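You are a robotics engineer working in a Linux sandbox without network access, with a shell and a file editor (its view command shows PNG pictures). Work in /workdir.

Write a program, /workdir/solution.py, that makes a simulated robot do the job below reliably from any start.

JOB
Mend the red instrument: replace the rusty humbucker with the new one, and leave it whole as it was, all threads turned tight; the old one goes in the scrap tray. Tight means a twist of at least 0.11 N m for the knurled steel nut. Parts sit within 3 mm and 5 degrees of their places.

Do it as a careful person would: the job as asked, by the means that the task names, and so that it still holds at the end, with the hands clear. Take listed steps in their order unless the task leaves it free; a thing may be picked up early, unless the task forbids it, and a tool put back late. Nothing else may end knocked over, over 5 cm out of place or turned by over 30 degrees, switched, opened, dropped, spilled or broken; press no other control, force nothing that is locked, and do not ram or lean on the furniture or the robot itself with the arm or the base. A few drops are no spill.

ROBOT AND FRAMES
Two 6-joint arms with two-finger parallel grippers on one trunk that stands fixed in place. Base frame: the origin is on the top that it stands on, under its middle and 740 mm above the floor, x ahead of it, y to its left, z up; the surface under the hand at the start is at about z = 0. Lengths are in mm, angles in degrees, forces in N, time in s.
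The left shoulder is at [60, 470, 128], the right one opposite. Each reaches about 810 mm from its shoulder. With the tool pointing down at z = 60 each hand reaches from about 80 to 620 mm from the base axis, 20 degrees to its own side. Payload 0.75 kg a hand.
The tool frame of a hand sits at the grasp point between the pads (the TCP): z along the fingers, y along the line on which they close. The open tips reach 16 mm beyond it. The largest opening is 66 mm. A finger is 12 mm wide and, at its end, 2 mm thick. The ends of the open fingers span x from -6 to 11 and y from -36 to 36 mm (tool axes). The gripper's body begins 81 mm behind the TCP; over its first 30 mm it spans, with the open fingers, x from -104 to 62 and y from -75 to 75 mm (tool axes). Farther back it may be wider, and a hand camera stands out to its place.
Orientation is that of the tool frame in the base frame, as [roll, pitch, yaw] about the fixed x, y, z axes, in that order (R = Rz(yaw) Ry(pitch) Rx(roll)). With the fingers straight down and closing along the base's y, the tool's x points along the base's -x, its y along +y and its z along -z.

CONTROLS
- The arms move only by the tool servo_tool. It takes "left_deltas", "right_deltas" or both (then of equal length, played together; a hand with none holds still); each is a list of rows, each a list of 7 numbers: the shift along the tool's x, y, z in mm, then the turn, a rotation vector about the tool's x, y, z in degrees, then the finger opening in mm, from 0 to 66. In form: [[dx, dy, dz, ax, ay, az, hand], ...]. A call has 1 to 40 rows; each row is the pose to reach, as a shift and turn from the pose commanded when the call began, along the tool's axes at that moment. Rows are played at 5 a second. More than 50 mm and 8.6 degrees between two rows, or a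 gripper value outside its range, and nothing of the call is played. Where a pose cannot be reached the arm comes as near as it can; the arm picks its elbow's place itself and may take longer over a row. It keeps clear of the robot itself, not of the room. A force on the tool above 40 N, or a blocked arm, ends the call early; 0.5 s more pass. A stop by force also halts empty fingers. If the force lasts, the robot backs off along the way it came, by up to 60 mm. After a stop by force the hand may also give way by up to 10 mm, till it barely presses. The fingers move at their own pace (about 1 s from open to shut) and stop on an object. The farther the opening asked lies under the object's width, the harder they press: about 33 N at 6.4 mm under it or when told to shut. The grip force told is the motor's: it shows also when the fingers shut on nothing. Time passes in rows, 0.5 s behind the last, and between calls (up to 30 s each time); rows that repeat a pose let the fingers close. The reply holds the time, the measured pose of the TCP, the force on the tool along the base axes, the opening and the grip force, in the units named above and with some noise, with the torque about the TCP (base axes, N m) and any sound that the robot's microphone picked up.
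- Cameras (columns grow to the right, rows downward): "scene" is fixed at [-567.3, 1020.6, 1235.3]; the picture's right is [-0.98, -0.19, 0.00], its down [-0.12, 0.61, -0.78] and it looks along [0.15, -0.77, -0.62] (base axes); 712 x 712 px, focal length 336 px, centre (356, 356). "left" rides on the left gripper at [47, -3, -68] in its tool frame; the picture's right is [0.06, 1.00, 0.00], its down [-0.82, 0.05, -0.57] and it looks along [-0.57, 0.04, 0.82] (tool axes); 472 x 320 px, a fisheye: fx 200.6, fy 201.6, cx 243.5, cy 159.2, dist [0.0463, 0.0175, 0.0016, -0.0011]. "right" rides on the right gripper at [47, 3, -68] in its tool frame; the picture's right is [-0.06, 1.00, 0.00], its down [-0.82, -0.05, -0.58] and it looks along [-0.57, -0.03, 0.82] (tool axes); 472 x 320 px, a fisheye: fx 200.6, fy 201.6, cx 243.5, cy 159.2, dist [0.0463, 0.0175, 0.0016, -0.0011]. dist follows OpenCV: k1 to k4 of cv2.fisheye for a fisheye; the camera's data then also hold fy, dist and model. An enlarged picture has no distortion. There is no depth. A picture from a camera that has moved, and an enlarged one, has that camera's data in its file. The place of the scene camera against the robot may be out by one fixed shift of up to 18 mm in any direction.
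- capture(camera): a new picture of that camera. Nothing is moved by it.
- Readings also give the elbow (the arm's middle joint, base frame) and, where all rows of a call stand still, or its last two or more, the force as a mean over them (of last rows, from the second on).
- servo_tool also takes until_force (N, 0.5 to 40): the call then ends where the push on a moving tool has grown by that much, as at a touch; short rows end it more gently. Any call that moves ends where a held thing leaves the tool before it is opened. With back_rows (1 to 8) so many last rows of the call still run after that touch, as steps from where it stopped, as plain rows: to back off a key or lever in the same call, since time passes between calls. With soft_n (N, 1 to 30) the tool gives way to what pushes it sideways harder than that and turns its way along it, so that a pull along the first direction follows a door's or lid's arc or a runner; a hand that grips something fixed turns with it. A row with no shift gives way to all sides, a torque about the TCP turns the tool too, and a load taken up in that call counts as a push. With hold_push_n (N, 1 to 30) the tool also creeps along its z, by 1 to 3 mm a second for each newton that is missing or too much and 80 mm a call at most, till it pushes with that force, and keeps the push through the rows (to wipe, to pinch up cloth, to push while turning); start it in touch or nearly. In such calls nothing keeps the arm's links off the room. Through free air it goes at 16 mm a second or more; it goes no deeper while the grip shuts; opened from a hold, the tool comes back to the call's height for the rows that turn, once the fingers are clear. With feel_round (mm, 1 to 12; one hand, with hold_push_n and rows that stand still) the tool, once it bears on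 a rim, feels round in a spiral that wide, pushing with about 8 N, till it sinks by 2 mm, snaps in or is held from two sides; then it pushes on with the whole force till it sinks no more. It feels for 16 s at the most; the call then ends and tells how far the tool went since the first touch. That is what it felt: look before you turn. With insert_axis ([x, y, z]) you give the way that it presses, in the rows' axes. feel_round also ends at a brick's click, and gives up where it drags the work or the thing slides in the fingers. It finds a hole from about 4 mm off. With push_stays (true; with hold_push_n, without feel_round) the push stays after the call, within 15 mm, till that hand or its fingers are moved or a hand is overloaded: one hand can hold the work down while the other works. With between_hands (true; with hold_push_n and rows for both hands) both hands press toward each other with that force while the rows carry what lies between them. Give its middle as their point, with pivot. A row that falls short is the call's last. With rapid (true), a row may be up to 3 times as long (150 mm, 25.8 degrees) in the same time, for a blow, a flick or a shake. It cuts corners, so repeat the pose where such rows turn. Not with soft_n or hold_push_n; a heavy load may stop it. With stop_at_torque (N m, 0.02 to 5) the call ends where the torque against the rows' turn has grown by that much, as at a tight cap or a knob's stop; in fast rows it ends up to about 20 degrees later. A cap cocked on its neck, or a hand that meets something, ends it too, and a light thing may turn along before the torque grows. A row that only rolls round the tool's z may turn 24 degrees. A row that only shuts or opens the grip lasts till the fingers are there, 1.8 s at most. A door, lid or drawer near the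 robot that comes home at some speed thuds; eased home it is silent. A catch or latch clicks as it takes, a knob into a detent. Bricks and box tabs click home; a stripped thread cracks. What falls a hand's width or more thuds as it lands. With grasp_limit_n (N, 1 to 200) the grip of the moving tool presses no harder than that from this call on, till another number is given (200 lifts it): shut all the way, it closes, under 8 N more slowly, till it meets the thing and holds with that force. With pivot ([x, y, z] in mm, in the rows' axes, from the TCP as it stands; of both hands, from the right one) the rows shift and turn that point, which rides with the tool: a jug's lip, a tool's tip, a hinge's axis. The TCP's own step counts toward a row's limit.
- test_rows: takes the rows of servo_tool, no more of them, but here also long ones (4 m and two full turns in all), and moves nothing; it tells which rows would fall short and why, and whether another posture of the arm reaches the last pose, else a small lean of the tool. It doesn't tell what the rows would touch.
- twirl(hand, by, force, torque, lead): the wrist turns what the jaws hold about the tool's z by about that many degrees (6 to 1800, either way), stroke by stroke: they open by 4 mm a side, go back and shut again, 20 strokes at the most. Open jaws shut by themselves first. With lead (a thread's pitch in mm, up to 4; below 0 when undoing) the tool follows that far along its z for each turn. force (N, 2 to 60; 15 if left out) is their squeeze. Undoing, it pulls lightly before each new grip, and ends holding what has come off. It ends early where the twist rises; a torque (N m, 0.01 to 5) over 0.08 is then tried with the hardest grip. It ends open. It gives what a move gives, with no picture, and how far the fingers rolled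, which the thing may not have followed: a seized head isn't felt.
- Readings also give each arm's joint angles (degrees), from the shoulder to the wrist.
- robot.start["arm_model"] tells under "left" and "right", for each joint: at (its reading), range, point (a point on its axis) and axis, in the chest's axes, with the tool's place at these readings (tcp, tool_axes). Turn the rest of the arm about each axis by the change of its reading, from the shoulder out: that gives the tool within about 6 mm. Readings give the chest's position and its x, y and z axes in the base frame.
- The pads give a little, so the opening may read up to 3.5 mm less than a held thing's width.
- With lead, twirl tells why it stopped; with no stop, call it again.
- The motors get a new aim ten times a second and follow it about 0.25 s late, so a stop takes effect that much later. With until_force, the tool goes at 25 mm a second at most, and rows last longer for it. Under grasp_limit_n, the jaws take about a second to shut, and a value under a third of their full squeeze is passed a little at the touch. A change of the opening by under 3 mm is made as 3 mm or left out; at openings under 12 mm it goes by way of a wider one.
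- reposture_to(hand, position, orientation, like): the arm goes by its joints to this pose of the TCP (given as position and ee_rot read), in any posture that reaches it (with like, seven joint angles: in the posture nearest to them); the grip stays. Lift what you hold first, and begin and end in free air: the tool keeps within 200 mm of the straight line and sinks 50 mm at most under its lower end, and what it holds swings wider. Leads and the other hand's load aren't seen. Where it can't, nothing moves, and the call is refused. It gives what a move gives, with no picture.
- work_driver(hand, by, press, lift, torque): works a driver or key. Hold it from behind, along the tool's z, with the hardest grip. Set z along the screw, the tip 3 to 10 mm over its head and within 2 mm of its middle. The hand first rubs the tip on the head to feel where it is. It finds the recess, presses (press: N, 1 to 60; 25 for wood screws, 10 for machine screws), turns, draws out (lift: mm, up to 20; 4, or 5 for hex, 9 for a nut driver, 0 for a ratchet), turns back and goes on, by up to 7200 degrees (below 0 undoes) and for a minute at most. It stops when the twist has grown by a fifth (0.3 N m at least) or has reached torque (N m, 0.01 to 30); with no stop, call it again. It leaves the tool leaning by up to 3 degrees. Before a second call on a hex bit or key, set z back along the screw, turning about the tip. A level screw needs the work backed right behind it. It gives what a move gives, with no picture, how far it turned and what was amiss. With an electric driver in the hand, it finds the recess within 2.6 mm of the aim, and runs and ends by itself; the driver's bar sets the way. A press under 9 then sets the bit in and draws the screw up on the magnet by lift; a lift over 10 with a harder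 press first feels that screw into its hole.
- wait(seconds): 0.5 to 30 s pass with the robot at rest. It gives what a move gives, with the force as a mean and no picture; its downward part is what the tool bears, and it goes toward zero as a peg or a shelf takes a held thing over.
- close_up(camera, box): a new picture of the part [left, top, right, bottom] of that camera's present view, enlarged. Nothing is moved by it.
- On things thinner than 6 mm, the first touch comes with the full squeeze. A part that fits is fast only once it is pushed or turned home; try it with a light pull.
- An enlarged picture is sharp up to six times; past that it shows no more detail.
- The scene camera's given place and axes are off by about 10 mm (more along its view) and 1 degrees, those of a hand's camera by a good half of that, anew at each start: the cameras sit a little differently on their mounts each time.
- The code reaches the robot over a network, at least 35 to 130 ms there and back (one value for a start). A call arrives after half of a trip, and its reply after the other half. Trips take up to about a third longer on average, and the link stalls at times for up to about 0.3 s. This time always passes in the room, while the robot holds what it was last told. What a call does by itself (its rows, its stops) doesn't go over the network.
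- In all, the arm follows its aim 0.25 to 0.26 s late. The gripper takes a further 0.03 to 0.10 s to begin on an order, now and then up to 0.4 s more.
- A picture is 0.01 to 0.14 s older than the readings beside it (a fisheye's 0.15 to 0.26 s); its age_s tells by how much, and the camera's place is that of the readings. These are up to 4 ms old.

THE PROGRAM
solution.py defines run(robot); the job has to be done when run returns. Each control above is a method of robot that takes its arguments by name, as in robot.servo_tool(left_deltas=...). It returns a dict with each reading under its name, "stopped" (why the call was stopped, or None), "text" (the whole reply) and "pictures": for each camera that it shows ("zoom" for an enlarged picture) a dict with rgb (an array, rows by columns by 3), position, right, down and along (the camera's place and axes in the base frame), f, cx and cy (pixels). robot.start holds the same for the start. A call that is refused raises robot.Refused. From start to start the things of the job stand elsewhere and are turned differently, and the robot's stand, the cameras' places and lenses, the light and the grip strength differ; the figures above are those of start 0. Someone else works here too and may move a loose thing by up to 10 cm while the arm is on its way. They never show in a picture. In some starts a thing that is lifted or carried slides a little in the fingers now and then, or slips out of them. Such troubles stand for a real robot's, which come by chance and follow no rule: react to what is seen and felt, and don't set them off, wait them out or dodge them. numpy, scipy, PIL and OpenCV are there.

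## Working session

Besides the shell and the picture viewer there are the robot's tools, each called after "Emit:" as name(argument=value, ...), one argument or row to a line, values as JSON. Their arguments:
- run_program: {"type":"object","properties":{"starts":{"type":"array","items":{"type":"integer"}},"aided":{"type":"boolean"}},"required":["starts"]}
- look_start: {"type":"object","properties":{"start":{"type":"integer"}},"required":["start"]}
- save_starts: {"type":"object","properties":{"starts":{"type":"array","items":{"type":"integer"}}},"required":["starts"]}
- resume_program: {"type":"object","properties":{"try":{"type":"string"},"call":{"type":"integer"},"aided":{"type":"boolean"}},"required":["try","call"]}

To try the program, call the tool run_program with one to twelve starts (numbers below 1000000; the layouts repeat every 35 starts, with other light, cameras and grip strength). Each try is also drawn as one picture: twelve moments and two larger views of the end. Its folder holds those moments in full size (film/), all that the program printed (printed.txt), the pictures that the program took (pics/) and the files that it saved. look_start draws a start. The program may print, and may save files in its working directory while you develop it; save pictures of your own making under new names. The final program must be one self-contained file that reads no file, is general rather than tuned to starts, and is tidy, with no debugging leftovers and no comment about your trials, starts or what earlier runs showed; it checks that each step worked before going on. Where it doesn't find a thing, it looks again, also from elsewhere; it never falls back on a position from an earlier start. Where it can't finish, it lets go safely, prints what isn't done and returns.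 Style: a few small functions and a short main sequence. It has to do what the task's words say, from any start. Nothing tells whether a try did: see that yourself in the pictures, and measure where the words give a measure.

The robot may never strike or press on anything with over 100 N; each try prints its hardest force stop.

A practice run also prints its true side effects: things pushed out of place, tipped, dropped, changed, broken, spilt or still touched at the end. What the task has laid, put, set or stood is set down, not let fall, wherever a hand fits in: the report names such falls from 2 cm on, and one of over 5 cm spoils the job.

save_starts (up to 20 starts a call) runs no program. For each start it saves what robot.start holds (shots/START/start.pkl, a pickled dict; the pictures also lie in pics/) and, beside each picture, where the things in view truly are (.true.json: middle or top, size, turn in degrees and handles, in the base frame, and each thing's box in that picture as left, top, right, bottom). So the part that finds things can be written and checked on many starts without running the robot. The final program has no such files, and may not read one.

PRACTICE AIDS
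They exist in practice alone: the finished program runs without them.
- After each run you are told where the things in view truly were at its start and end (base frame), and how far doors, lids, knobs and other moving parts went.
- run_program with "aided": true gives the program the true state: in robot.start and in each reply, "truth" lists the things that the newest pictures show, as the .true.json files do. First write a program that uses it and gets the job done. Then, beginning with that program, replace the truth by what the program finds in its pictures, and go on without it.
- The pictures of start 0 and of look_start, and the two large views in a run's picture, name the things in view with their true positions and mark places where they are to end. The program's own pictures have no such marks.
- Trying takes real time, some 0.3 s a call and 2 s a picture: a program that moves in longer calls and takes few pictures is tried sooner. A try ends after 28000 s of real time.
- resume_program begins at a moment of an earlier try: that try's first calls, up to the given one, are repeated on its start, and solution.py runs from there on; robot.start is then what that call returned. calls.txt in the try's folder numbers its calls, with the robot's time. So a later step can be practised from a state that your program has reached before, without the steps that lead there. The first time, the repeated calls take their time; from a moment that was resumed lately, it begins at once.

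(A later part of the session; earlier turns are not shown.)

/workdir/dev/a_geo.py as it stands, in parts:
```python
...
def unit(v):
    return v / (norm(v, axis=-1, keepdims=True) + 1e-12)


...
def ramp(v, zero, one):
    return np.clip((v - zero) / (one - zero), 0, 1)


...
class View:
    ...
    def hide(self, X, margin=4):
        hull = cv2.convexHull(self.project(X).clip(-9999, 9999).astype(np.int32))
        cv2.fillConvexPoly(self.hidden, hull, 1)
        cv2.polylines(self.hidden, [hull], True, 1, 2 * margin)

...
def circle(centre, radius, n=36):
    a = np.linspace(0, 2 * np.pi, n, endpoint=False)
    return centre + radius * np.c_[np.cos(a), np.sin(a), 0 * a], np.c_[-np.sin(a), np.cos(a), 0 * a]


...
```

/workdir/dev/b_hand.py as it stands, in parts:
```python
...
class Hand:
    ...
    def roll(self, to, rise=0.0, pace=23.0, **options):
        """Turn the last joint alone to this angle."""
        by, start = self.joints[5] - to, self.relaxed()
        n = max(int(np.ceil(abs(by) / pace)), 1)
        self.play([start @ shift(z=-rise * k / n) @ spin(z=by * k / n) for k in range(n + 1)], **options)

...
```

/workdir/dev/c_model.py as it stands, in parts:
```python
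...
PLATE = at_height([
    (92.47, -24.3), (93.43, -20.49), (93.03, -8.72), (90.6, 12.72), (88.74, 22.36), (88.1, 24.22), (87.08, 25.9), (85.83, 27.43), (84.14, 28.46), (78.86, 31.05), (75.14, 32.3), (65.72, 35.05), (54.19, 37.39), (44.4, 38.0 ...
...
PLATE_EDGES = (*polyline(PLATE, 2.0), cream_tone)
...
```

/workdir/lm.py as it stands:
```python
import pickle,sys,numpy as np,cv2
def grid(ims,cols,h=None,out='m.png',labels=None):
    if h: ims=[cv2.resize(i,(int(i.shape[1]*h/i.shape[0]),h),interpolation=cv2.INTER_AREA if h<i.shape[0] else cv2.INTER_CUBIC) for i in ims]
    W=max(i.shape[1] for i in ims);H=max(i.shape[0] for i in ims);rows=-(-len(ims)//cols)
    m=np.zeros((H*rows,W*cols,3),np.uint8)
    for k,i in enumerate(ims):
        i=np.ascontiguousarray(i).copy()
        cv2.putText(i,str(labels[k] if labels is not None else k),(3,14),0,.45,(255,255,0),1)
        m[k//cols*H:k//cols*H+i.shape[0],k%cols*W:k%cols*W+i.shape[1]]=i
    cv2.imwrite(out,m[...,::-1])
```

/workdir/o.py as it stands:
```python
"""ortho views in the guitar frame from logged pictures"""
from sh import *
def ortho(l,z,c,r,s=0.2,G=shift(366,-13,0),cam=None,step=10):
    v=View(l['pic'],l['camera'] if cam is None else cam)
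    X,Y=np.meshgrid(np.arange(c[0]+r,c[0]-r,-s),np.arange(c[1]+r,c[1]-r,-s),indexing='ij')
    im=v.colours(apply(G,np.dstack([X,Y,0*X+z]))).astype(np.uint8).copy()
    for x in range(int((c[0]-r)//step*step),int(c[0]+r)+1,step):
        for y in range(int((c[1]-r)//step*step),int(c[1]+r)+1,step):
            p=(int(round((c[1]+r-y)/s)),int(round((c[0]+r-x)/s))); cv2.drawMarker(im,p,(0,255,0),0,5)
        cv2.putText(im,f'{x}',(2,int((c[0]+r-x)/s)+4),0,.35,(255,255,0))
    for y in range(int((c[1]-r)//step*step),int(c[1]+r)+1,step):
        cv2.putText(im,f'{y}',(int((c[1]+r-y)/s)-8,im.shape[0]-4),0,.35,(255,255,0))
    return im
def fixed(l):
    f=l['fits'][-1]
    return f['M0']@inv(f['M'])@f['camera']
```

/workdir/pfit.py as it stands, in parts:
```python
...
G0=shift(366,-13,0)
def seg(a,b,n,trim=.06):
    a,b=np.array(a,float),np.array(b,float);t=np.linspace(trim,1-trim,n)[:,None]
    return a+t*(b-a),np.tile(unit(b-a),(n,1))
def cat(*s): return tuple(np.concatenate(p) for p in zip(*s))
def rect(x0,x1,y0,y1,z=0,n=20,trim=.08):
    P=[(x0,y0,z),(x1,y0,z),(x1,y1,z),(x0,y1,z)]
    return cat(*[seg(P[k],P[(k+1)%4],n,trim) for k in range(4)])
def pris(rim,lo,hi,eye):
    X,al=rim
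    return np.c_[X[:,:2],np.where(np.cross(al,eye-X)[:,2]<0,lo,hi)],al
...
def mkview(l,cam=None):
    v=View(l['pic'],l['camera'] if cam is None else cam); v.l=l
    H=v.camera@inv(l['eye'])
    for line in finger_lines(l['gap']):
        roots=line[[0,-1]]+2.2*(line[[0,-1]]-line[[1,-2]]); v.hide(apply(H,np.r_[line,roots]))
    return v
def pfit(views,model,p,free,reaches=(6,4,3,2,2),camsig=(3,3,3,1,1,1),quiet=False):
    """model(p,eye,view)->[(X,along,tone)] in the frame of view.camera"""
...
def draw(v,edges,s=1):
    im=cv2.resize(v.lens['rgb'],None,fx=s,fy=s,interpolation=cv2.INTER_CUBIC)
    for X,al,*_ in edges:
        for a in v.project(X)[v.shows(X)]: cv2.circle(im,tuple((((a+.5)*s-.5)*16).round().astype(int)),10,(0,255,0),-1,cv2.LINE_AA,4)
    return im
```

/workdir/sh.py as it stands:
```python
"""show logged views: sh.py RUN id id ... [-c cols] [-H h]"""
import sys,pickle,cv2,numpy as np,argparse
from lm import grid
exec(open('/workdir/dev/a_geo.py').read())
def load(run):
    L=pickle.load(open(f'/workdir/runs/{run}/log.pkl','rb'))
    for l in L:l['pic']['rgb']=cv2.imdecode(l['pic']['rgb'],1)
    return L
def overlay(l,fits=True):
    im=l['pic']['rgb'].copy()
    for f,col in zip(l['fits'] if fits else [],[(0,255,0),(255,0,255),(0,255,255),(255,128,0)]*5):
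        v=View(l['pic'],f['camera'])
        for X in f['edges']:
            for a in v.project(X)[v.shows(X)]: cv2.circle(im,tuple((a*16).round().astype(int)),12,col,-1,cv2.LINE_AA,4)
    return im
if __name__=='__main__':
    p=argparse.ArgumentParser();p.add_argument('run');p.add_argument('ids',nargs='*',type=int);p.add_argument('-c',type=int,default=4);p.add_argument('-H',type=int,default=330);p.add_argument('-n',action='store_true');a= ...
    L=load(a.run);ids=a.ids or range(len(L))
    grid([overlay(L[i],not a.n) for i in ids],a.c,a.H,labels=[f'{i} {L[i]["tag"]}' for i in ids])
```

View /workdir/m.png

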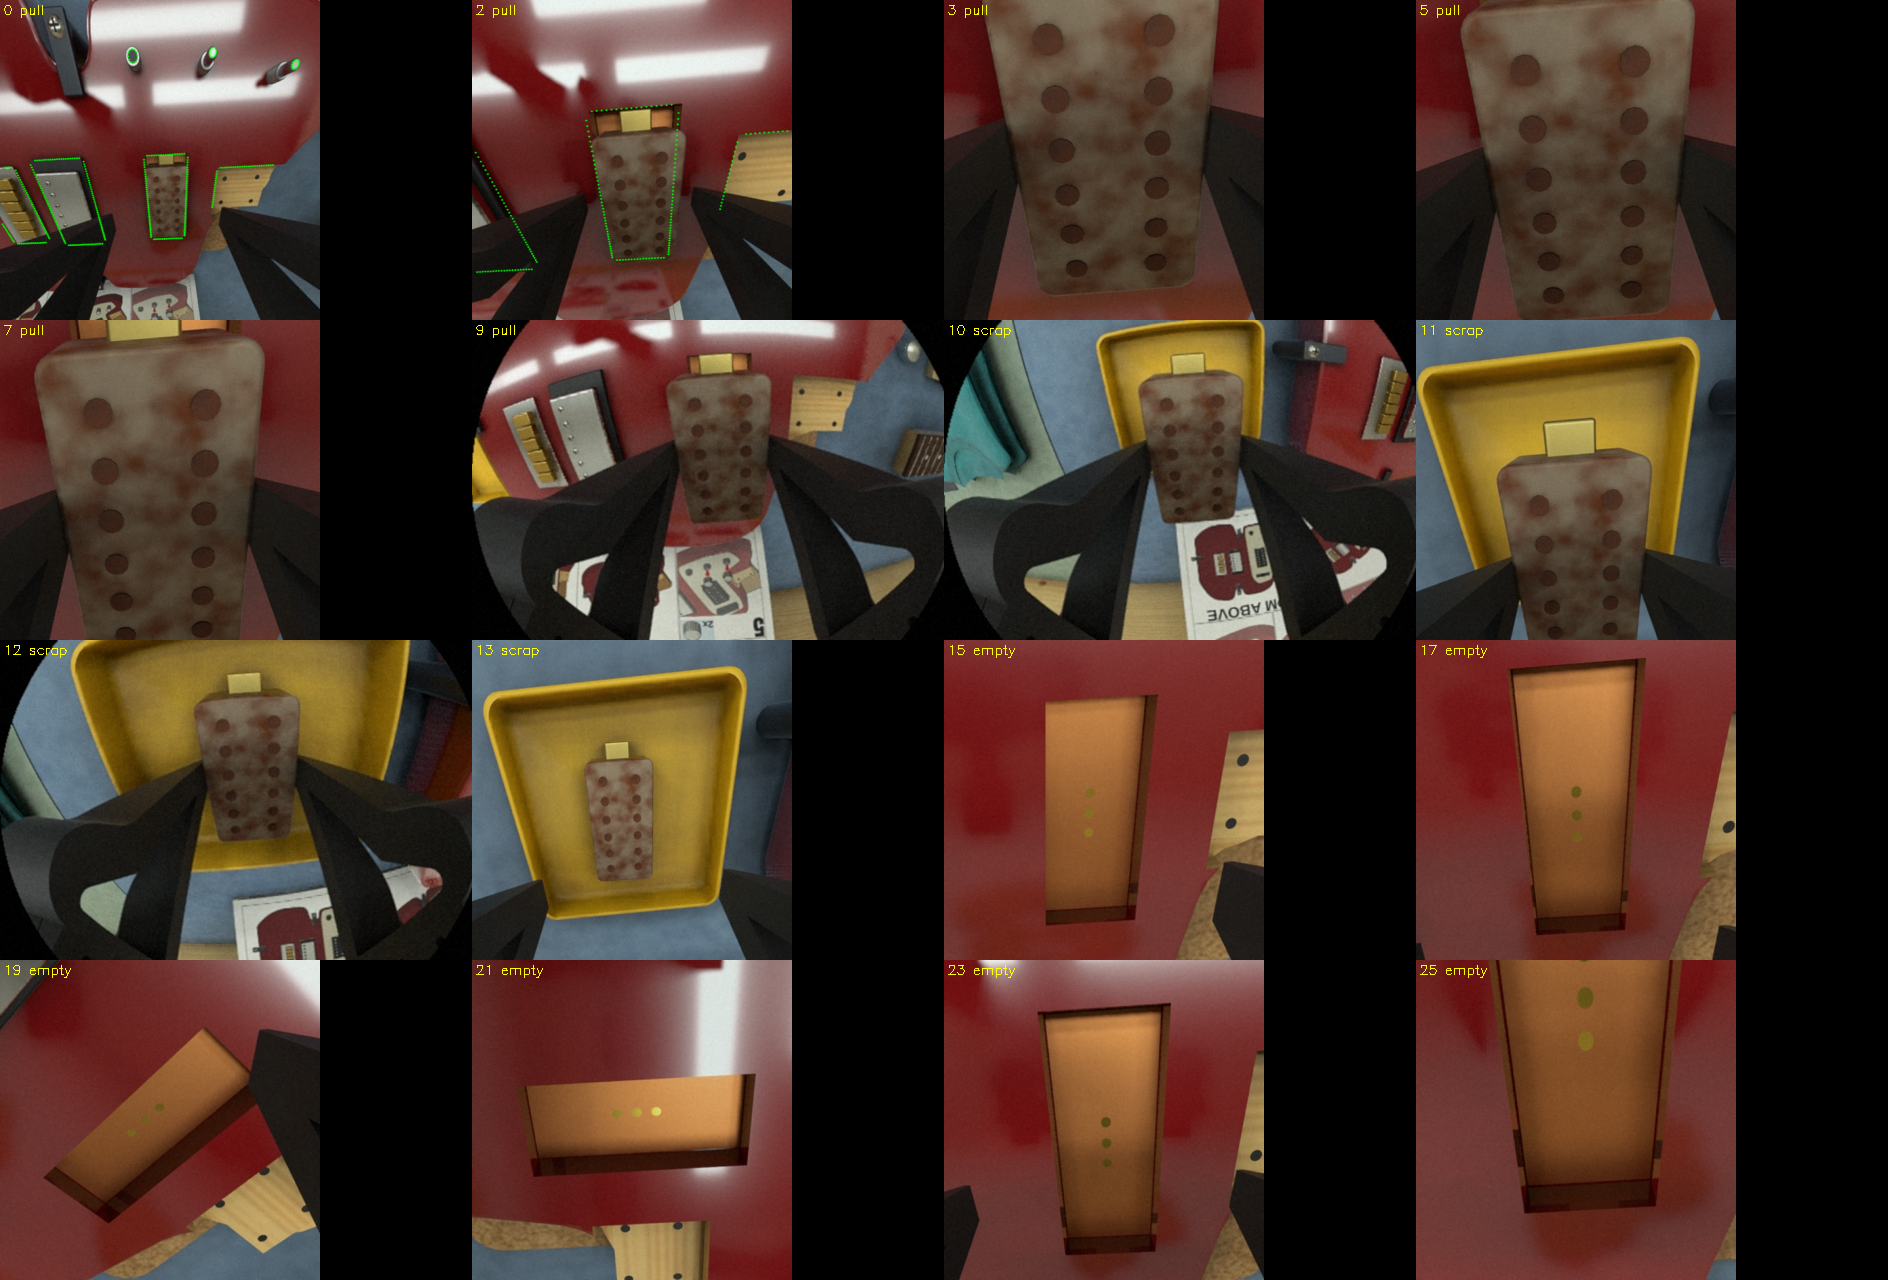

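```bash
cd /workdir && grep 'stopped' runs/029_start3/printed.txt | cut -c100-700; grep -h -o 'stopped in row.*' runs/0*/printed.txt | sed 's/[0-9.]\+/N/g' | sort | uniq -c | cut -c1-500; python3 sh.py 029_start3 27 29 31 33 35 37 -c 3 -H 400
```

```text
0 stopped in row 10 (right hand): the force on the tool changed by as much as was asked; the commanded pose now lies on the row's line, as far along as the tool got
      5 stopped in row N (left hand): the force on the tool passed its limit at N N (the readings are from after the stop); the commanded pose is now the measured one
      1 stopped in row N (left hand): the held thing left the tool; the commanded pose is now the measured one
      1 stopped in row N (left hand): the held thing left the tool; the commanded pose is now the measured one N
      1 stopped in row N (right hand): the force on the tool changed by as much as was asked; the commanded pose now lies on the row's line, as far along as the tool gotTraceback (most recent call last):
  File "/workdir/sh.py", line 19, in <module>
    grid([overlay(L[i],not a.n) for i in ids],a.c,a.H,labels=[f'{i} {L[i]["tag"]}' for i in ids])
                  ~^^^
IndexError: list index out of range
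```

View /workdir/m.png

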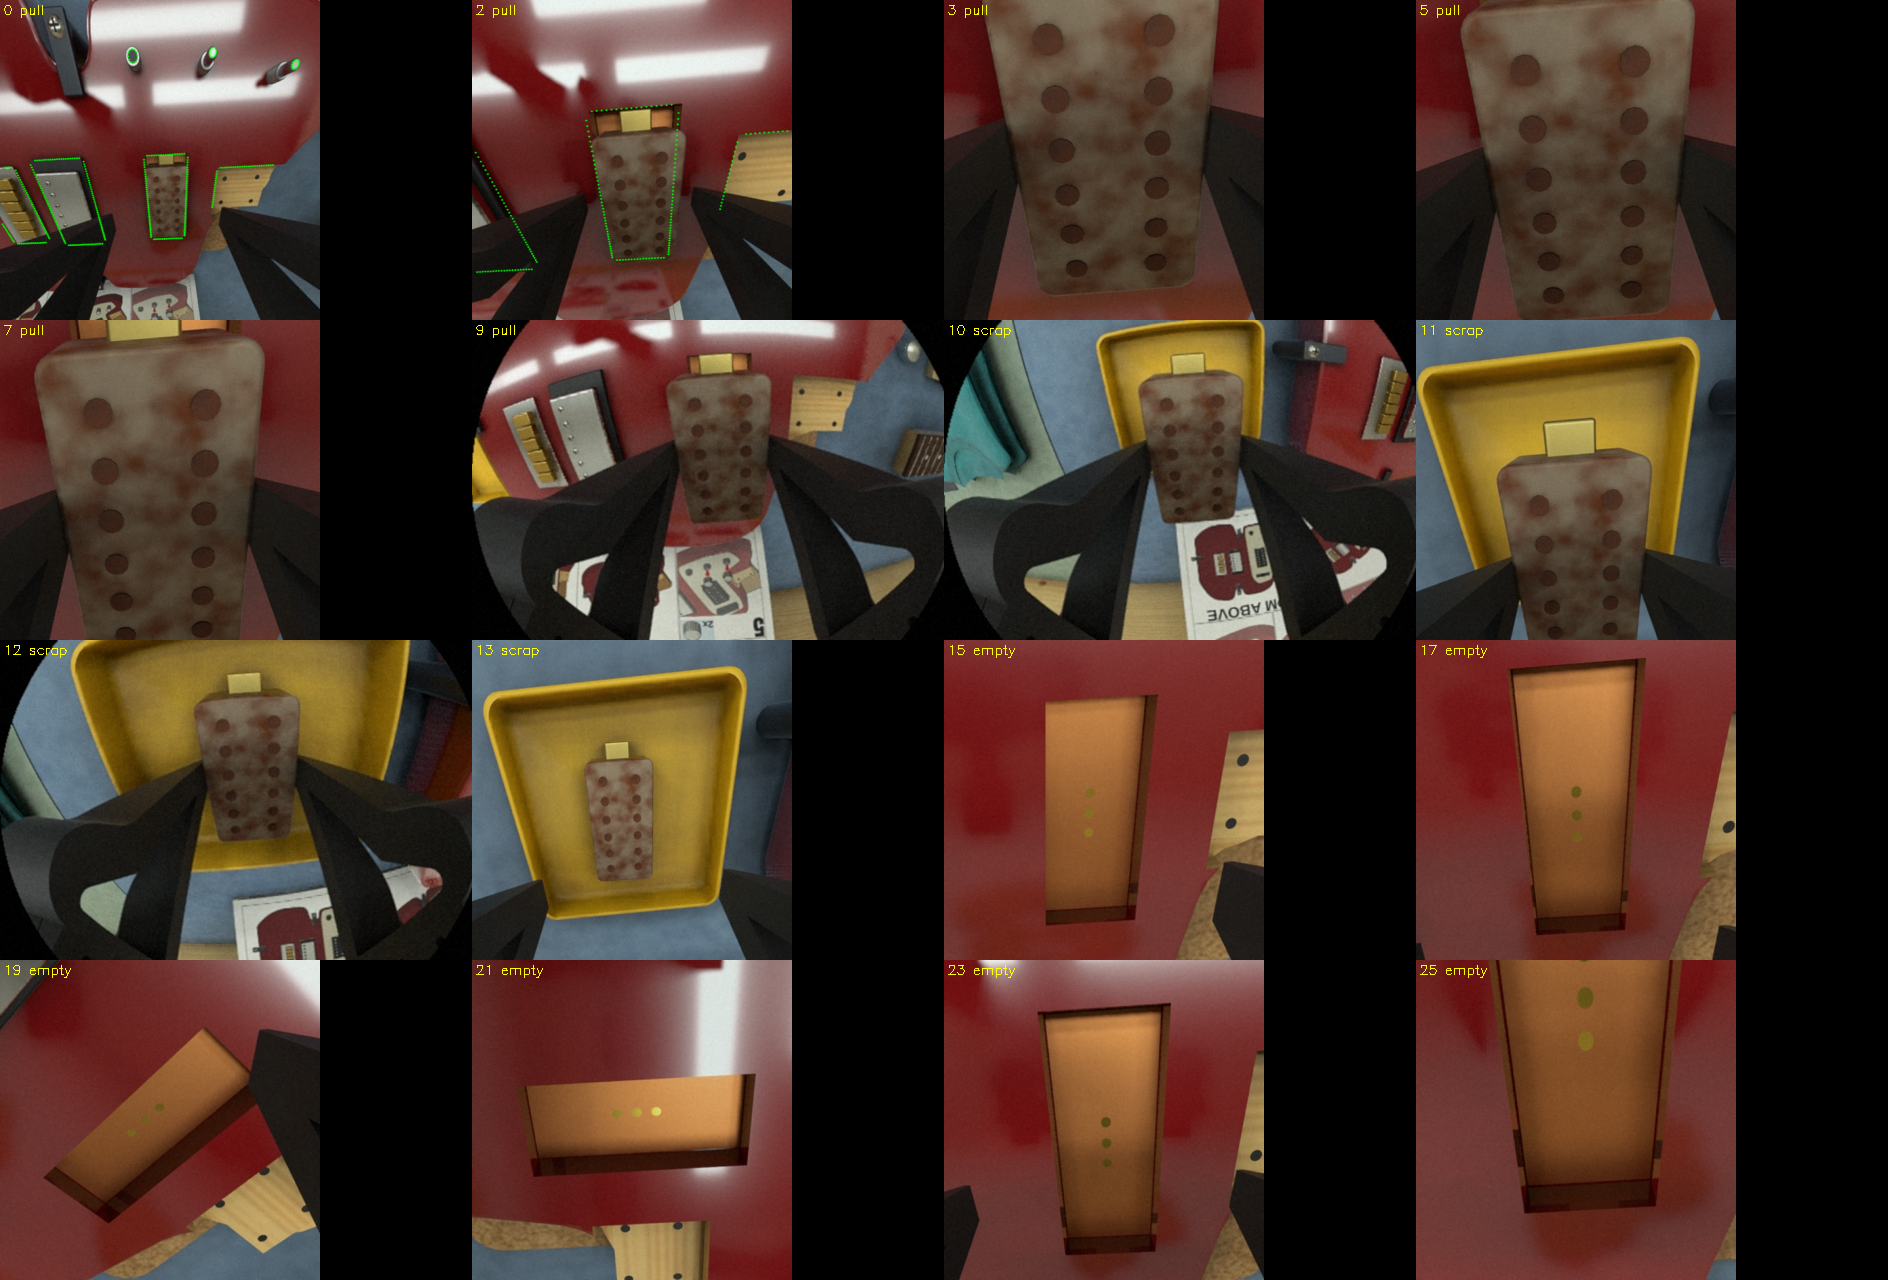

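```bash
cd /workdir && grep -v '^$' runs/029_start3/printed.txt | cut -c1-300 | sed -n '/== new/,$p'; rm m.png;  python3 sh.py 029_start3 27 29 -c 3 -H 400
```

```text
== new call 433
  r move [ 237. -276.  200.] miss [  2.4   4.4 -12. ] [-0.4  0.4 -0. ] F [3.4, 3.5, 0.7] gap 66.0 c434 
  r move [ 237. -276.  130.] miss [ 2.6  4.8 -8. ] [ 0.2 -0.3  0.1] F [0.6, -0.6, 2.6] gap 66.0 c437 
  r move [ 237. -276.  130.] miss [ 1.9  3.4 -7.4] [0.3 0.  0.2] F [-0.3, -0.7, 1.5] gap 66.0 c440 
FAILED new the right hand cannot get to its goal
. . . . . 
```

```bash
cd /workdir && tail -4 runs/029_start3/calls.txt | cut -c1-900; ls runs/029_start3; python3 sh.py 029_start3 26 27 29 31 -c 4 -H 400
```

```text
440 540.6 s servo_tool
441 540.7 s capture
442 540.9 s close_up
443 542.1 s servo_tool
calls.txt
check.pkl
film
film.png
log.pkl
pics
printed.txt
solution.py
```

View /workdir/m.png

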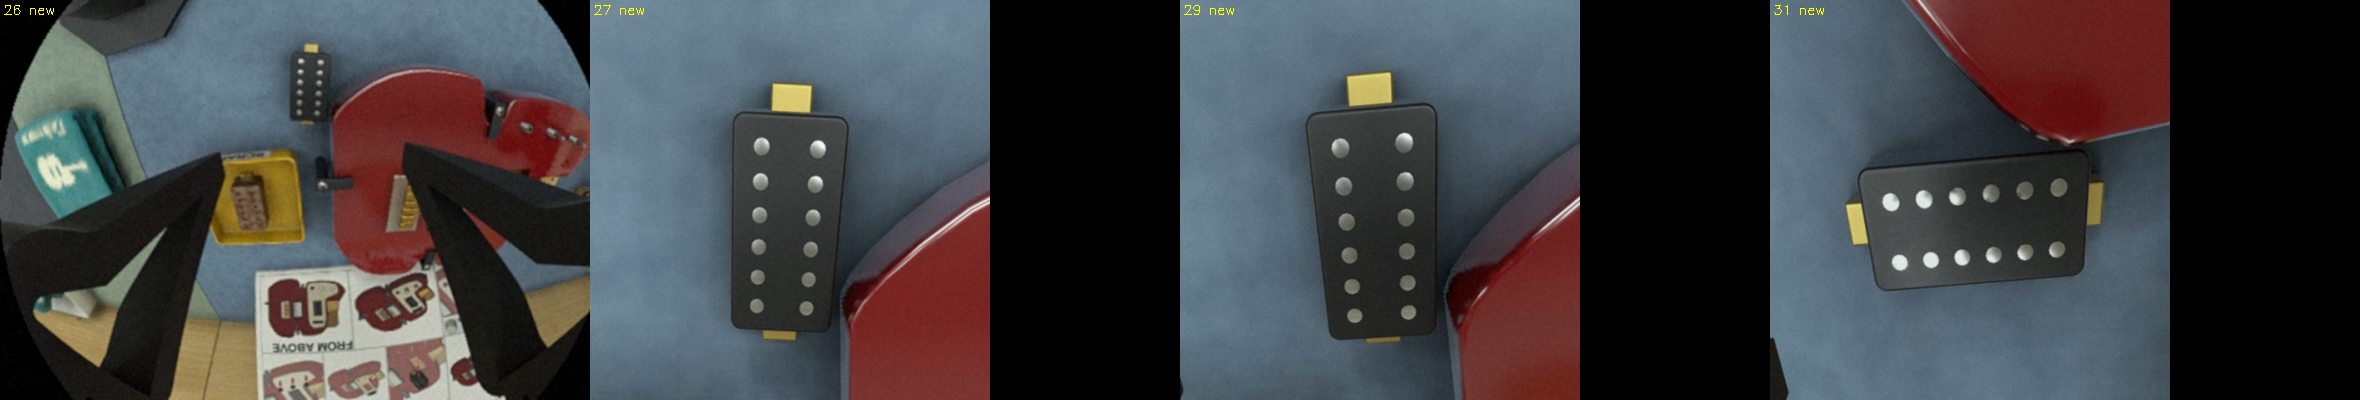

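```bash
cd /workdir && cat > p2.py <<'EOF'
from pfit import *
A=load('027_start3');B=load('026_start3');C=load('029_start3')
p,V=pickle.load(open('p1.pkl','rb'))
def rim(p,eye,k,z0,z1,tone): return (*pris(rect(p[k+'0'],p[k+'1'],p[k+'2'],p[k+'3']),z0,z1,eye),tone)
def cav_tone(a,b): return np.maximum(ramp(a[...,1]/a[...,0]-b[...,1]/b[...,0],.02,.1),ramp(b[...,0]-a[...,0],10,30))
def model(p,eye,v):
    E=[]
    if v.plate:
        E+=[PLATE_EDGES]
        X,al=rect(p['w0'],p['w1'],p['w2'],p['w3'],52,n=60,trim=.01);k=((abs(X[:,0])>33)&(abs(X[:,1])>17))|(X[:,0]<-35);k=v.__dict__.setdefault('k',k)
        E+=[(X[k],al[k],dark_tone)]
    elif v.plate is None:
        E+=[(*rect(p['v0'],p['v1'],p['v2'],p['v3'],50),cav_tone)]
    E+=[rim(p,eye,'r',50,p['rz'],on_red_tone),rim(p,eye,'b',50,p['bz'],on_red_tone)]
    E+=[(*cat(seg((p['n0'],100,50),(p['n0'],46,50),20),seg((-30,p['n1'],50),(10,p['n1'],50),15)),on_red_tone)]
    E+=[(*circle(np.array([p['px2'],p['py2'],p['bush']]),p['jr'],16),shade_tone)]
    for k in (0,1): E+=[(*circle(np.array([p[f'px{k}'],p[f'py{k}'],p['shaft']]),p['sr'],16),light_tone)]
    return E
p.update(v0=-43.5,v1=43.5,v2=-19.4,v3=20.2,w0=-36.3,w1=36.3,w2=-19.7,w3=20.5)
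for i in range(14,26):
    l=C[i];v=mkview(l,inv(G0)@(fixed(l) if l['fits'] else l['camera']));v.plate=None;V.append(v)
for v in V:
    if v.plate is not None: v.hide([(x,y,z) for x in (-34,34) for y in (-18,18) for z in (52,62)],1)
free=[k for k in p if k[0] in 'wvrbnpjs' and k not in('wx','wy')]
p=pfit(V,model,p,free,reaches=(8,6,4,3,2,2))
pickle.dump((p,V),open('p2.pkl','wb'))
grid([draw(V[i],model(p,V[i].camera[:3,3],V[i])) for i in (20,49,51,53,55,57)],3,400)
EOF
rm -f m.png; time python3 p2.py
```

```text
med [0.1  0.14 0.1  0.12 0.1  0.11 0.1  0.12 0.07 0.08 0.1  0.07 0.09 0.48 0.11 0.22 0.11 0.59 0.79 0.1  0.25 1.38 0.26 0.25 0.06 0.15 1.53 1.13 0.51 0.13 0.29 0.13 0.42 0.13 0.12 0.38 2.66 0.24 0.19
 0.18 0.14 0.11 0.24 0.2  0.11 0.14 0.12 0.15 0.19 0.14 0.4  0.21 0.23 0.13 0.2  0.22 0.18 0.12 0.37 0.52]
n [446, 585, 283, 414, 363, 466, 352, 419, 463, 539, 232, 138, 24, 406, 92, 192, 16, 46, 316, 88, 101, 12, 21, 328, 50, 140, 4, 22, 325, 111, 119, 6, 32, 111, 203, 24, 32, 151, 16, 107, 192, 24, 103, 174, 39, 133, 213, 49, 282, 97, 208, 93, 266, 94, 186, 101, 138, 93, 124, 44]
r0=-44.48(0.03) r1=43.57(0.04) r2=-118.68(0.03) r3=-73.22(0.03) rz=53.60(0.09) b0=-40.13(0.05) b1=38.25(0.07) b2=-175.83(0.06) b3=-137.14(0.03) bz=53.86(0.16) n0=-30.58(0.02) n1=46.82(0.03) px0=-89.03(0.04) py0=78.27(0.06) px1=-96.09(0.02) py1=28.47(0.03) px2=-100.05(0.03) py2=-19.40(0.03) bush=60.91(0.04) shaft=73.04(0.05) jr=2.93(0.02) sr=2.00(0.01) v0=-43.81(0.03) v1=42.33(0.05) v2=-19.14(0.03) v3=19.64(0.03) w0=-36.52(0.02) w1=35.26(0.03) w2=-19.53(0.04) w3=20.39(0.02)
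real	0m20.862s
user	0m22.096s
sys	0m0.633s
```

View /workdir/m.png

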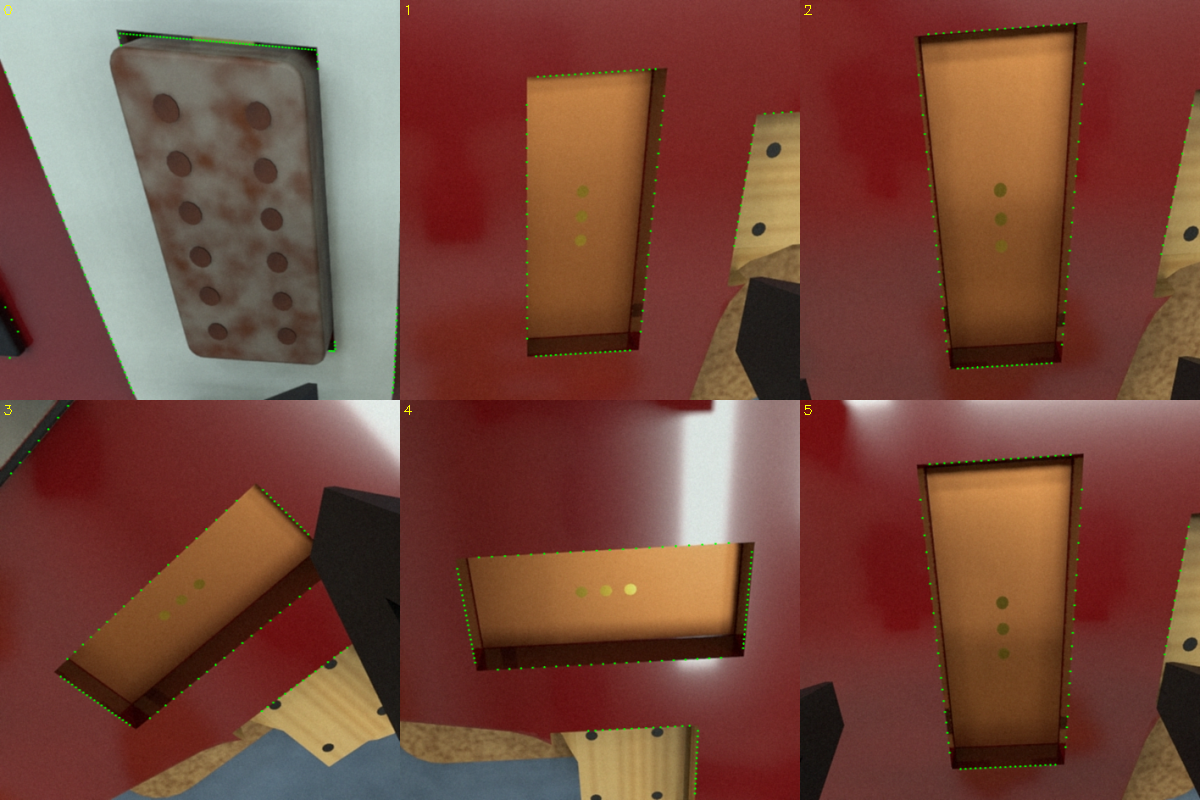

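```bash
cd /workdir && cat > p3.py <<'EOF'
from pfit import *
import p2m
p,V=pickle.load(open('p2.pkl','rb'))
def pick(p,eye,tone_pole,tone_side,low,z):
    c=np.array([p['ox'],p['oy'],z])
    E=[(*circle(c+(p['dx']*(i-2.5),s*p['dy'],p['pz']),p['pr'],10),tone_pole) for i in range(6) for s in(-1,1)]
    X,al=rect(-p['lx'],p['lx'],-p['ly'],p['ly'],trim=.15);X=X+c
    X,al=pris((X,al),low,z+p['lz'],eye)
    return E+[(X,al,tone_side)]
def model(p,eye,v):
    E=p2m.model(p,eye,v)
    if v.plate is not None:
        P=pick(p,eye,shade_tone,any_tone,-1e4,36)
        X,al,t=P[-1];k=X[:,2]>0;P[-1]=(X[k],al[k],t)
        E+=P
    return E
p.update(ox=-.7,oy=.3,dx=10.4,dy=9.5,pz=26.5,pr=2.5,lx=34.7,ly=18.7,lz=25.3)
for i,v in enumerate(V):
    w=mkview(v.l,v.camera);w.plate=v.plate;w.__dict__.update({k:v.__dict__[k] for k in ('k',) if k in v.__dict__});V[i]=w
free=[k for k in p if k[0] in 'vrbnpjsodl' and k not in('wx','wy')]
p=pfit(V,model,p,free,reaches=(8,6,4,3,2,2))
pickle.dump((p,V),open('p3.pkl','wb'))
grid([draw(V[i],model(p,V[i].camera[:3,3],V[i])) for i in (20,25,30,35,38,44)],3,400)
EOF
sed -n '1p;4,17p' p2.py > p2m.py; rm -f m.png; time python3 p3.py
```

```text
Traceback (most recent call last):
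  File "/workdir/p3.py", line 21, in <module>
    p=pfit(V,model,p,free,reaches=(8,6,4,3,2,2))
  File "/workdir/pfit.py", line 32, in pfit
    for X,al,tone in model(p,v.camera[:3,3],v):
                     ~~~~~^^^^^^^^^^^^^^^^^^^^
  File "/workdir/p3.py", line 15, in model
    E+=P
TypeError: unsupported operand type(s) for +=: 'NoneType' and 'list'

real	0m0.487s
user	0m0.528s
sys	0m0.148s
```

View /workdir/m.png

```text
The path /workdir/m.png does not exist. Please provide a valid path.
```

```bash
cd /workdir && sed -n '1p;4,18p' p2.py > p2m.py; tail -2 p2m.py; rm -f m.png; time python3 p3.py
```

```text
    for k in (0,1): E+=[(*circle(np.array([p[f'px{k}'],p[f'py{k}'],p['shaft']]),p['sr'],16),light_tone)]
    return E
med [0.11 0.16 0.12 0.13 0.11 0.14 0.11 0.13 0.07 0.09 0.17 0.13 0.12 0.46 0.14 0.29 0.12 0.53 0.92 0.21 0.33 1.36 0.32 0.36 0.18 0.29 1.43 0.95 0.46 0.15 0.37 0.21 0.48 0.15 0.2  0.26 0.57 0.58 0.64
 0.25 0.15 0.3  0.21 0.2  0.27 0.13 0.13 0.2  0.21 0.15 0.43 0.22 0.21 0.12 0.19 0.24 0.18 0.12 0.37 0.47]
n [608, 750, 439, 568, 518, 628, 533, 602, 565, 643, 410, 269, 24, 458, 148, 249, 16, 47, 474, 171, 294, 20, 34, 491, 154, 300, 5, 22, 454, 169, 246, 6, 32, 265, 359, 178, 193, 303, 170, 259, 345, 180, 278, 350, 214, 236, 315, 159, 282, 97, 208, 93, 266, 94, 186, 101, 138, 93, 123, 44]
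r0=-44.43(0.03) r1=43.62(0.04) r2=-118.71(0.03) r3=-73.26(0.03) rz=53.66(0.08) b0=-40.06(0.04) b1=38.35(0.07) b2=-175.85(0.06) b3=-137.15(0.03) bz=53.90(0.14) n0=-30.57(0.02) n1=46.74(0.03) px0=-89.05(0.04) py0=78.24(0.05) px1=-96.11(0.02) py1=28.47(0.03) px2=-100.05(0.02) py2=-19.40(0.03) bush=60.87(0.04) shaft=73.02(0.05) jr=2.94(0.02) sr=2.00(0.01) v0=-43.80(0.03) v1=42.33(0.04) v2=-19.18(0.03) v3=19.59(0.03) ox=-0.64(0.01) oy=0.42(0.01) dx=10.13(0.00) dy=9.15(0.01) pz=26.57(0.02) pr=2.55(0.00) lx=34.61(0.02) ly=18.72(0.02) lz=25.79(0.03)
real	0m36.202s
user	0m38.040s
sys	0m0.400s
```

View /workdir/m.png

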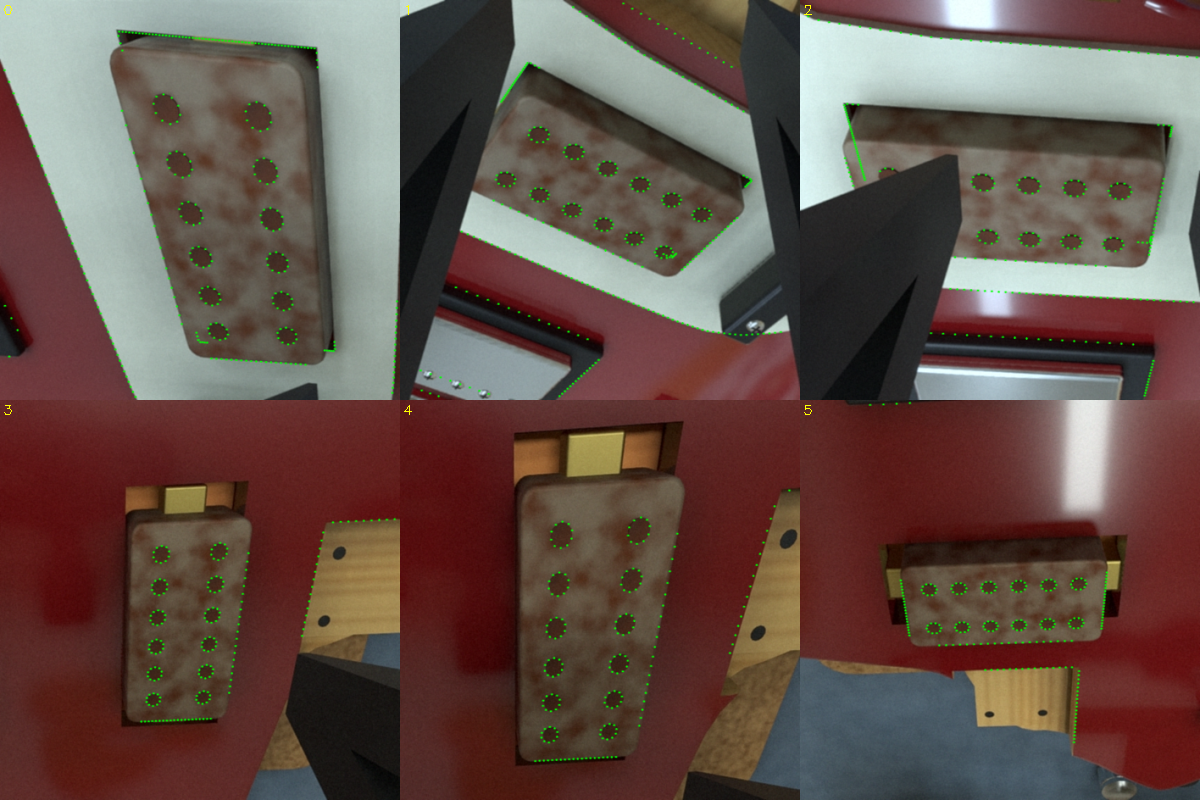

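```bash
cd /workdir && cat > p4.py <<'EOF'
from pfit import *
import p2m
p,V=pickle.load(open('p3.pkl','rb'))
src=open('p3.py').read();exec(src[src.index('def pick'):src.index('def model')])
s=1/.995;o=np.array([p['ox'],p['oy'],52])
T=lambda X:(np.asarray(X)-o)*s+(0,0,52)
P0=T(PLATE);nrm=unit(np.roll(P0,-1,0)-np.roll(P0,1,0))[:,[1,0,2]]*(1,-1,0)
ns=[max(round(norm(b-a)/2),1) for a,b in zip(P0,np.roll(P0,-1,0))]
I=np.repeat(np.arange(len(P0)),ns);t=np.concatenate([(np.arange(n)+.5)/n for n in ns])[:,None]
def outline(p): return P0+nrm*np.array([p[f'q{i}'] for i in range(len(P0))])[:,None]
cache={}
def model(p,eye,v):
    E=p2m.model(p,eye,v)
    if v.plate:
        P=outline(p);a,b=P[I],np.roll(P,-1,0)[I]
        E[0]=(a+t*(b-a),unit(b-a),cream_tone)
        E+=[(*pris(rect(p['t0'],p['t1'],p['t2'],p['t3'],trim=.2,n=12),p['tl'],p['tz'],eye),dark_tone)]
    if v.plate is not None:
        P=pick(p,eye,shade_tone,any_tone,-1e4,36)
        X,al,tn=P[-1];k=X[:,2]>0;P[-1]=(X[k],al[k],tn)
        E+=P
    return E
for k in 'rbvw':
    for i in range(4): p[f'{k}{i}']=(p[f'{k}{i}']-o[i//2])*s
p['n0']=(p['n0']-o[0])*s;p['n1']=(p['n1']-o[1])*s
p.update(px0=-89,py0=78,px1=-96,py1=28,px2=-100,py2=-20,ox=0,oy=0,t0=60.6,t1=72,t2=-23.5,t3=23.5,tl=52.5,tz=64)
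for k in ('dx','dy','lx','ly'):p[k]*=s
p.update({f'q{i}':0. for i in range(len(P0))})
for v in V:
    v.camera=v.camera.copy();v.camera[:3,3]=T(v.camera[:3,3])
    H=v.hidden.copy()
free=[k for k in p if k[0] in 'vrbnjsdlqt' and k not in('ty',)]+['pz','pr','w0','w2','w3']
p=pfit(V,model,p,free,reaches=(6,4,3,2,2))
pickle.dump((p,V,outline(p)),open('p4.pkl','wb'))
grid([draw(V[i],model(p,V[i].camera[:3,3],V[i])) for i in (12,17,21,26,27,36)],3,400)
EOF
rm -f m.png; time python3 p4.py
```

```text
med [0.11 0.15 0.11 0.13 0.11 0.14 0.13 0.14 0.08 0.1  0.13 0.12 0.17 0.46 0.12 0.18 0.13 0.48 1.15 0.11 0.13 0.36 0.12 0.38 0.21 0.32 1.46 1.21 0.44 0.12 0.43 0.11 0.42 0.14 0.18 0.21 0.38 0.55 1.01
 0.25 0.15 0.28 0.19 0.21 0.25 0.14 0.12 0.21 0.22 0.14 0.45 0.27 0.22 0.14 0.19 0.2  0.17 0.12 0.36 0.39]
n [661, 799, 486, 618, 566, 673, 584, 653, 581, 656, 457, 318, 51, 486, 168, 270, 16, 50, 476, 173, 275, 33, 35, 512, 176, 320, 4, 17, 470, 188, 246, 6, 32, 265, 359, 178, 194, 302, 155, 259, 345, 180, 278, 349, 214, 236, 315, 158, 282, 97, 208, 93, 265, 94, 185, 101, 139, 93, 123, 44]
t0=60.28(0.03) t1=71.58(0.04) tz=64.58(0.04) r0=-44.06(0.03) r1=44.67(0.04) r2=-119.88(0.03) r3=-74.11(0.03) rz=53.63(0.08) b0=-39.67(0.04) b1=39.42(0.07) b2=-177.48(0.07) b3=-138.46(0.04) bz=53.80(0.15) n0=-30.12(0.02) n1=46.54(0.03) bush=60.96(0.03) shaft=73.22(0.05) jr=2.95(0.02) sr=2.00(0.01) v0=-43.42(0.03) v1=43.24(0.05) v2=-19.72(0.03) v3=19.26(0.03) dx=10.19(0.00) dy=9.19(0.01) lx=34.82(0.02) ly=18.79(0.02) lz=25.89(0.03) t2=-28.64(0.04) t3=23.97(0.05) tl=53.57(0.05) q0=0.43(0.15) q1=0.33(0.06) q2=0.23(0.05) q3=0.21(0.04) q4=0.09(0.06) q5=0.35(0.12) q6=0.09(0.13) q7=0.42(0.11) q8=0.14(0.06) q9=0.21(0.05) q10=0.11(0.04) q11=0.13(0.03) q12=0.18(0.03) q13=0.07(0.03) q14=0.04(0.02) q15=-0.02(0.02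) q16=-0.03(0.03) q17=-0.21(0.04) q18=-0.23(0.04) q19=-0.17(0.04) q20=-0.22(0.03) q21=-0.07(0.04) q22=-0.14(0.06) q23=-0.17(0.21) q24=-0.32(0.26) q25=0.17(0.29) q26=-0.22(0.24) q27=-0.19(0.14) q28=-0.13(0.14) q29=-0.34(0.10) q30=-0.25(0.09) q31=-0.28(0.10) q32=-0.27(0.12) q33=-0.18(0.15) q34=-0.07(0.11) q35=-0.06(0.07) q36=-0.09(0.05) q37=-0.13(0.05) q38=-0.06(0.06) q39=-0.05(0.05) q40=-0.06(0.04) q41=-0.06(0.04) q42=-0.10(0.04) q43=0.05(0.08) q44=0.11(0.07) q45=0.15(0.05) q46=0.13(0.05) q47=0.07(0.05) q48=0.10(0.04) q49=0.04(0.03) q50=0.03(0.02) q51=0.05(0.02) q52=0.05(0.03) q53=0.14(0.06) q54=0.17(0.07) q55=0.23(0.07) q56=0.19(0.07) q57=0.23(0.07) q58=0.26(0.09) q59=0.25(0.11) pz=26.64(0.02) pr=2.56(0.00) w0=-36.14(0.01) w2=-20.10(0.03) w3=20.04(0.02)
real	1m17.693s
user	1m19.537s
sys	0m0.275s
```

View /workdir/m.png

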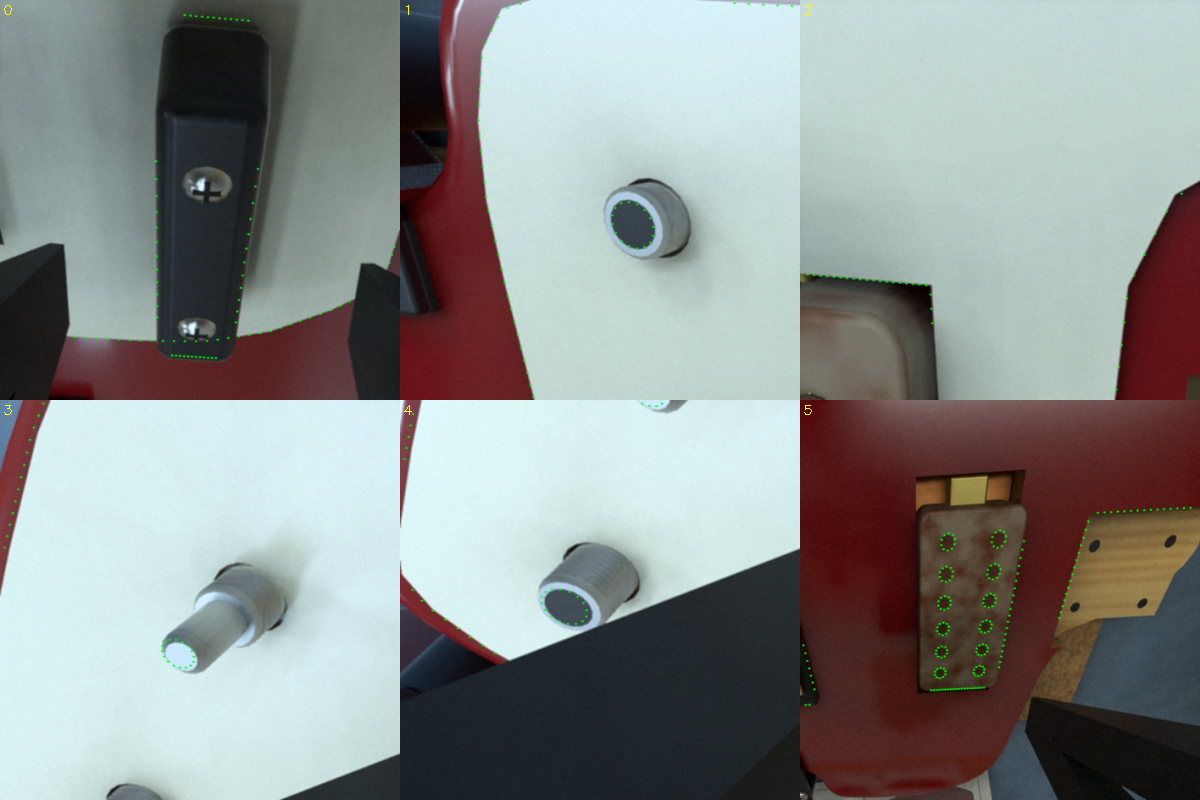

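```bash
cd /workdir && python3 - <<'EOF'
from pfit import *
p,V,P=pickle.load(open('p4.pkl','rb'))
Q=cv2.approxPolyDP((P[:,:2]).astype(np.float32)[:,None],0.17,True)[:,0]
print(len(Q),[tuple(round(float(a),1) for a in q) for q in Q])
A=load('025_start3');B=load('026_start3')
print([(i,l['tag']) for i,l in enumerate(A)][:20])
grid([A[i]['pic']['rgb'] for i in (7,8,9,10,14,15)]+[B[i]['pic']['rgb'] for i in (3,4,7,8,13,22)],4,380)
EOF
```

```text
45 [(94.0, -25.0), (94.9, -21.0), (94.4, -9.2), (91.9, 12.4), (89.5, 24.1), (87.2, 27.5), (80.0, 31.0), (66.7, 34.9), (55.1, 37.3), (45.3, 37.9), (-13.9, 38.1), (-37.5, 40.2), (-44.5, 44.1), (-45.6, 45.9), (-52.8, 60.0), (-60.9, 86.4), (-66.9, 101.0), (-68.2, 102.4), (-71.1, 105.1), (-80.9, 105.5), (-96.4, 102.8), (-100.2, 101.8), (-107.6, 99.2), (-109.2, 98.1), (-111.8, 95.2), (-117.2, 80.4), (-122.8, 59.4), (-126.3, 44.0), (-127.4, 34.3), (-127.4, 14.5), (-126.6, -15.0), (-125.6, -30.8), (-124.7, -34.6), (-124.0, -36.5), (-119.5, -40.4), (-110.2, -43.7), (-100.4, -45.4), (-88.6, -45.8), (15.9, -46.2), (55.4, -45.6), (67.1, -44.5), (69.1, -43.9), (78.2, -40.0), (79.8, -38.9), (88.9, -31.2)]
[(0, 'setup'), (1, 'setup'), (2, 'setup'), (3, 'setup'), (4, 'setup'), (5, 'knob0'), (6, 'knob0'), (7, 'knob0'), (8, 'knob0'), (9, 'knob0'), (10, 'knob0'), (11, 'knob1'), (12, 'knob1'), (13, 'knob1'), (14, 'knob1'), (15, 'knob1'), (16, 'knob1'), (17, 'nut0'), (18, 'nut0'), (19, 'nut0')]
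```

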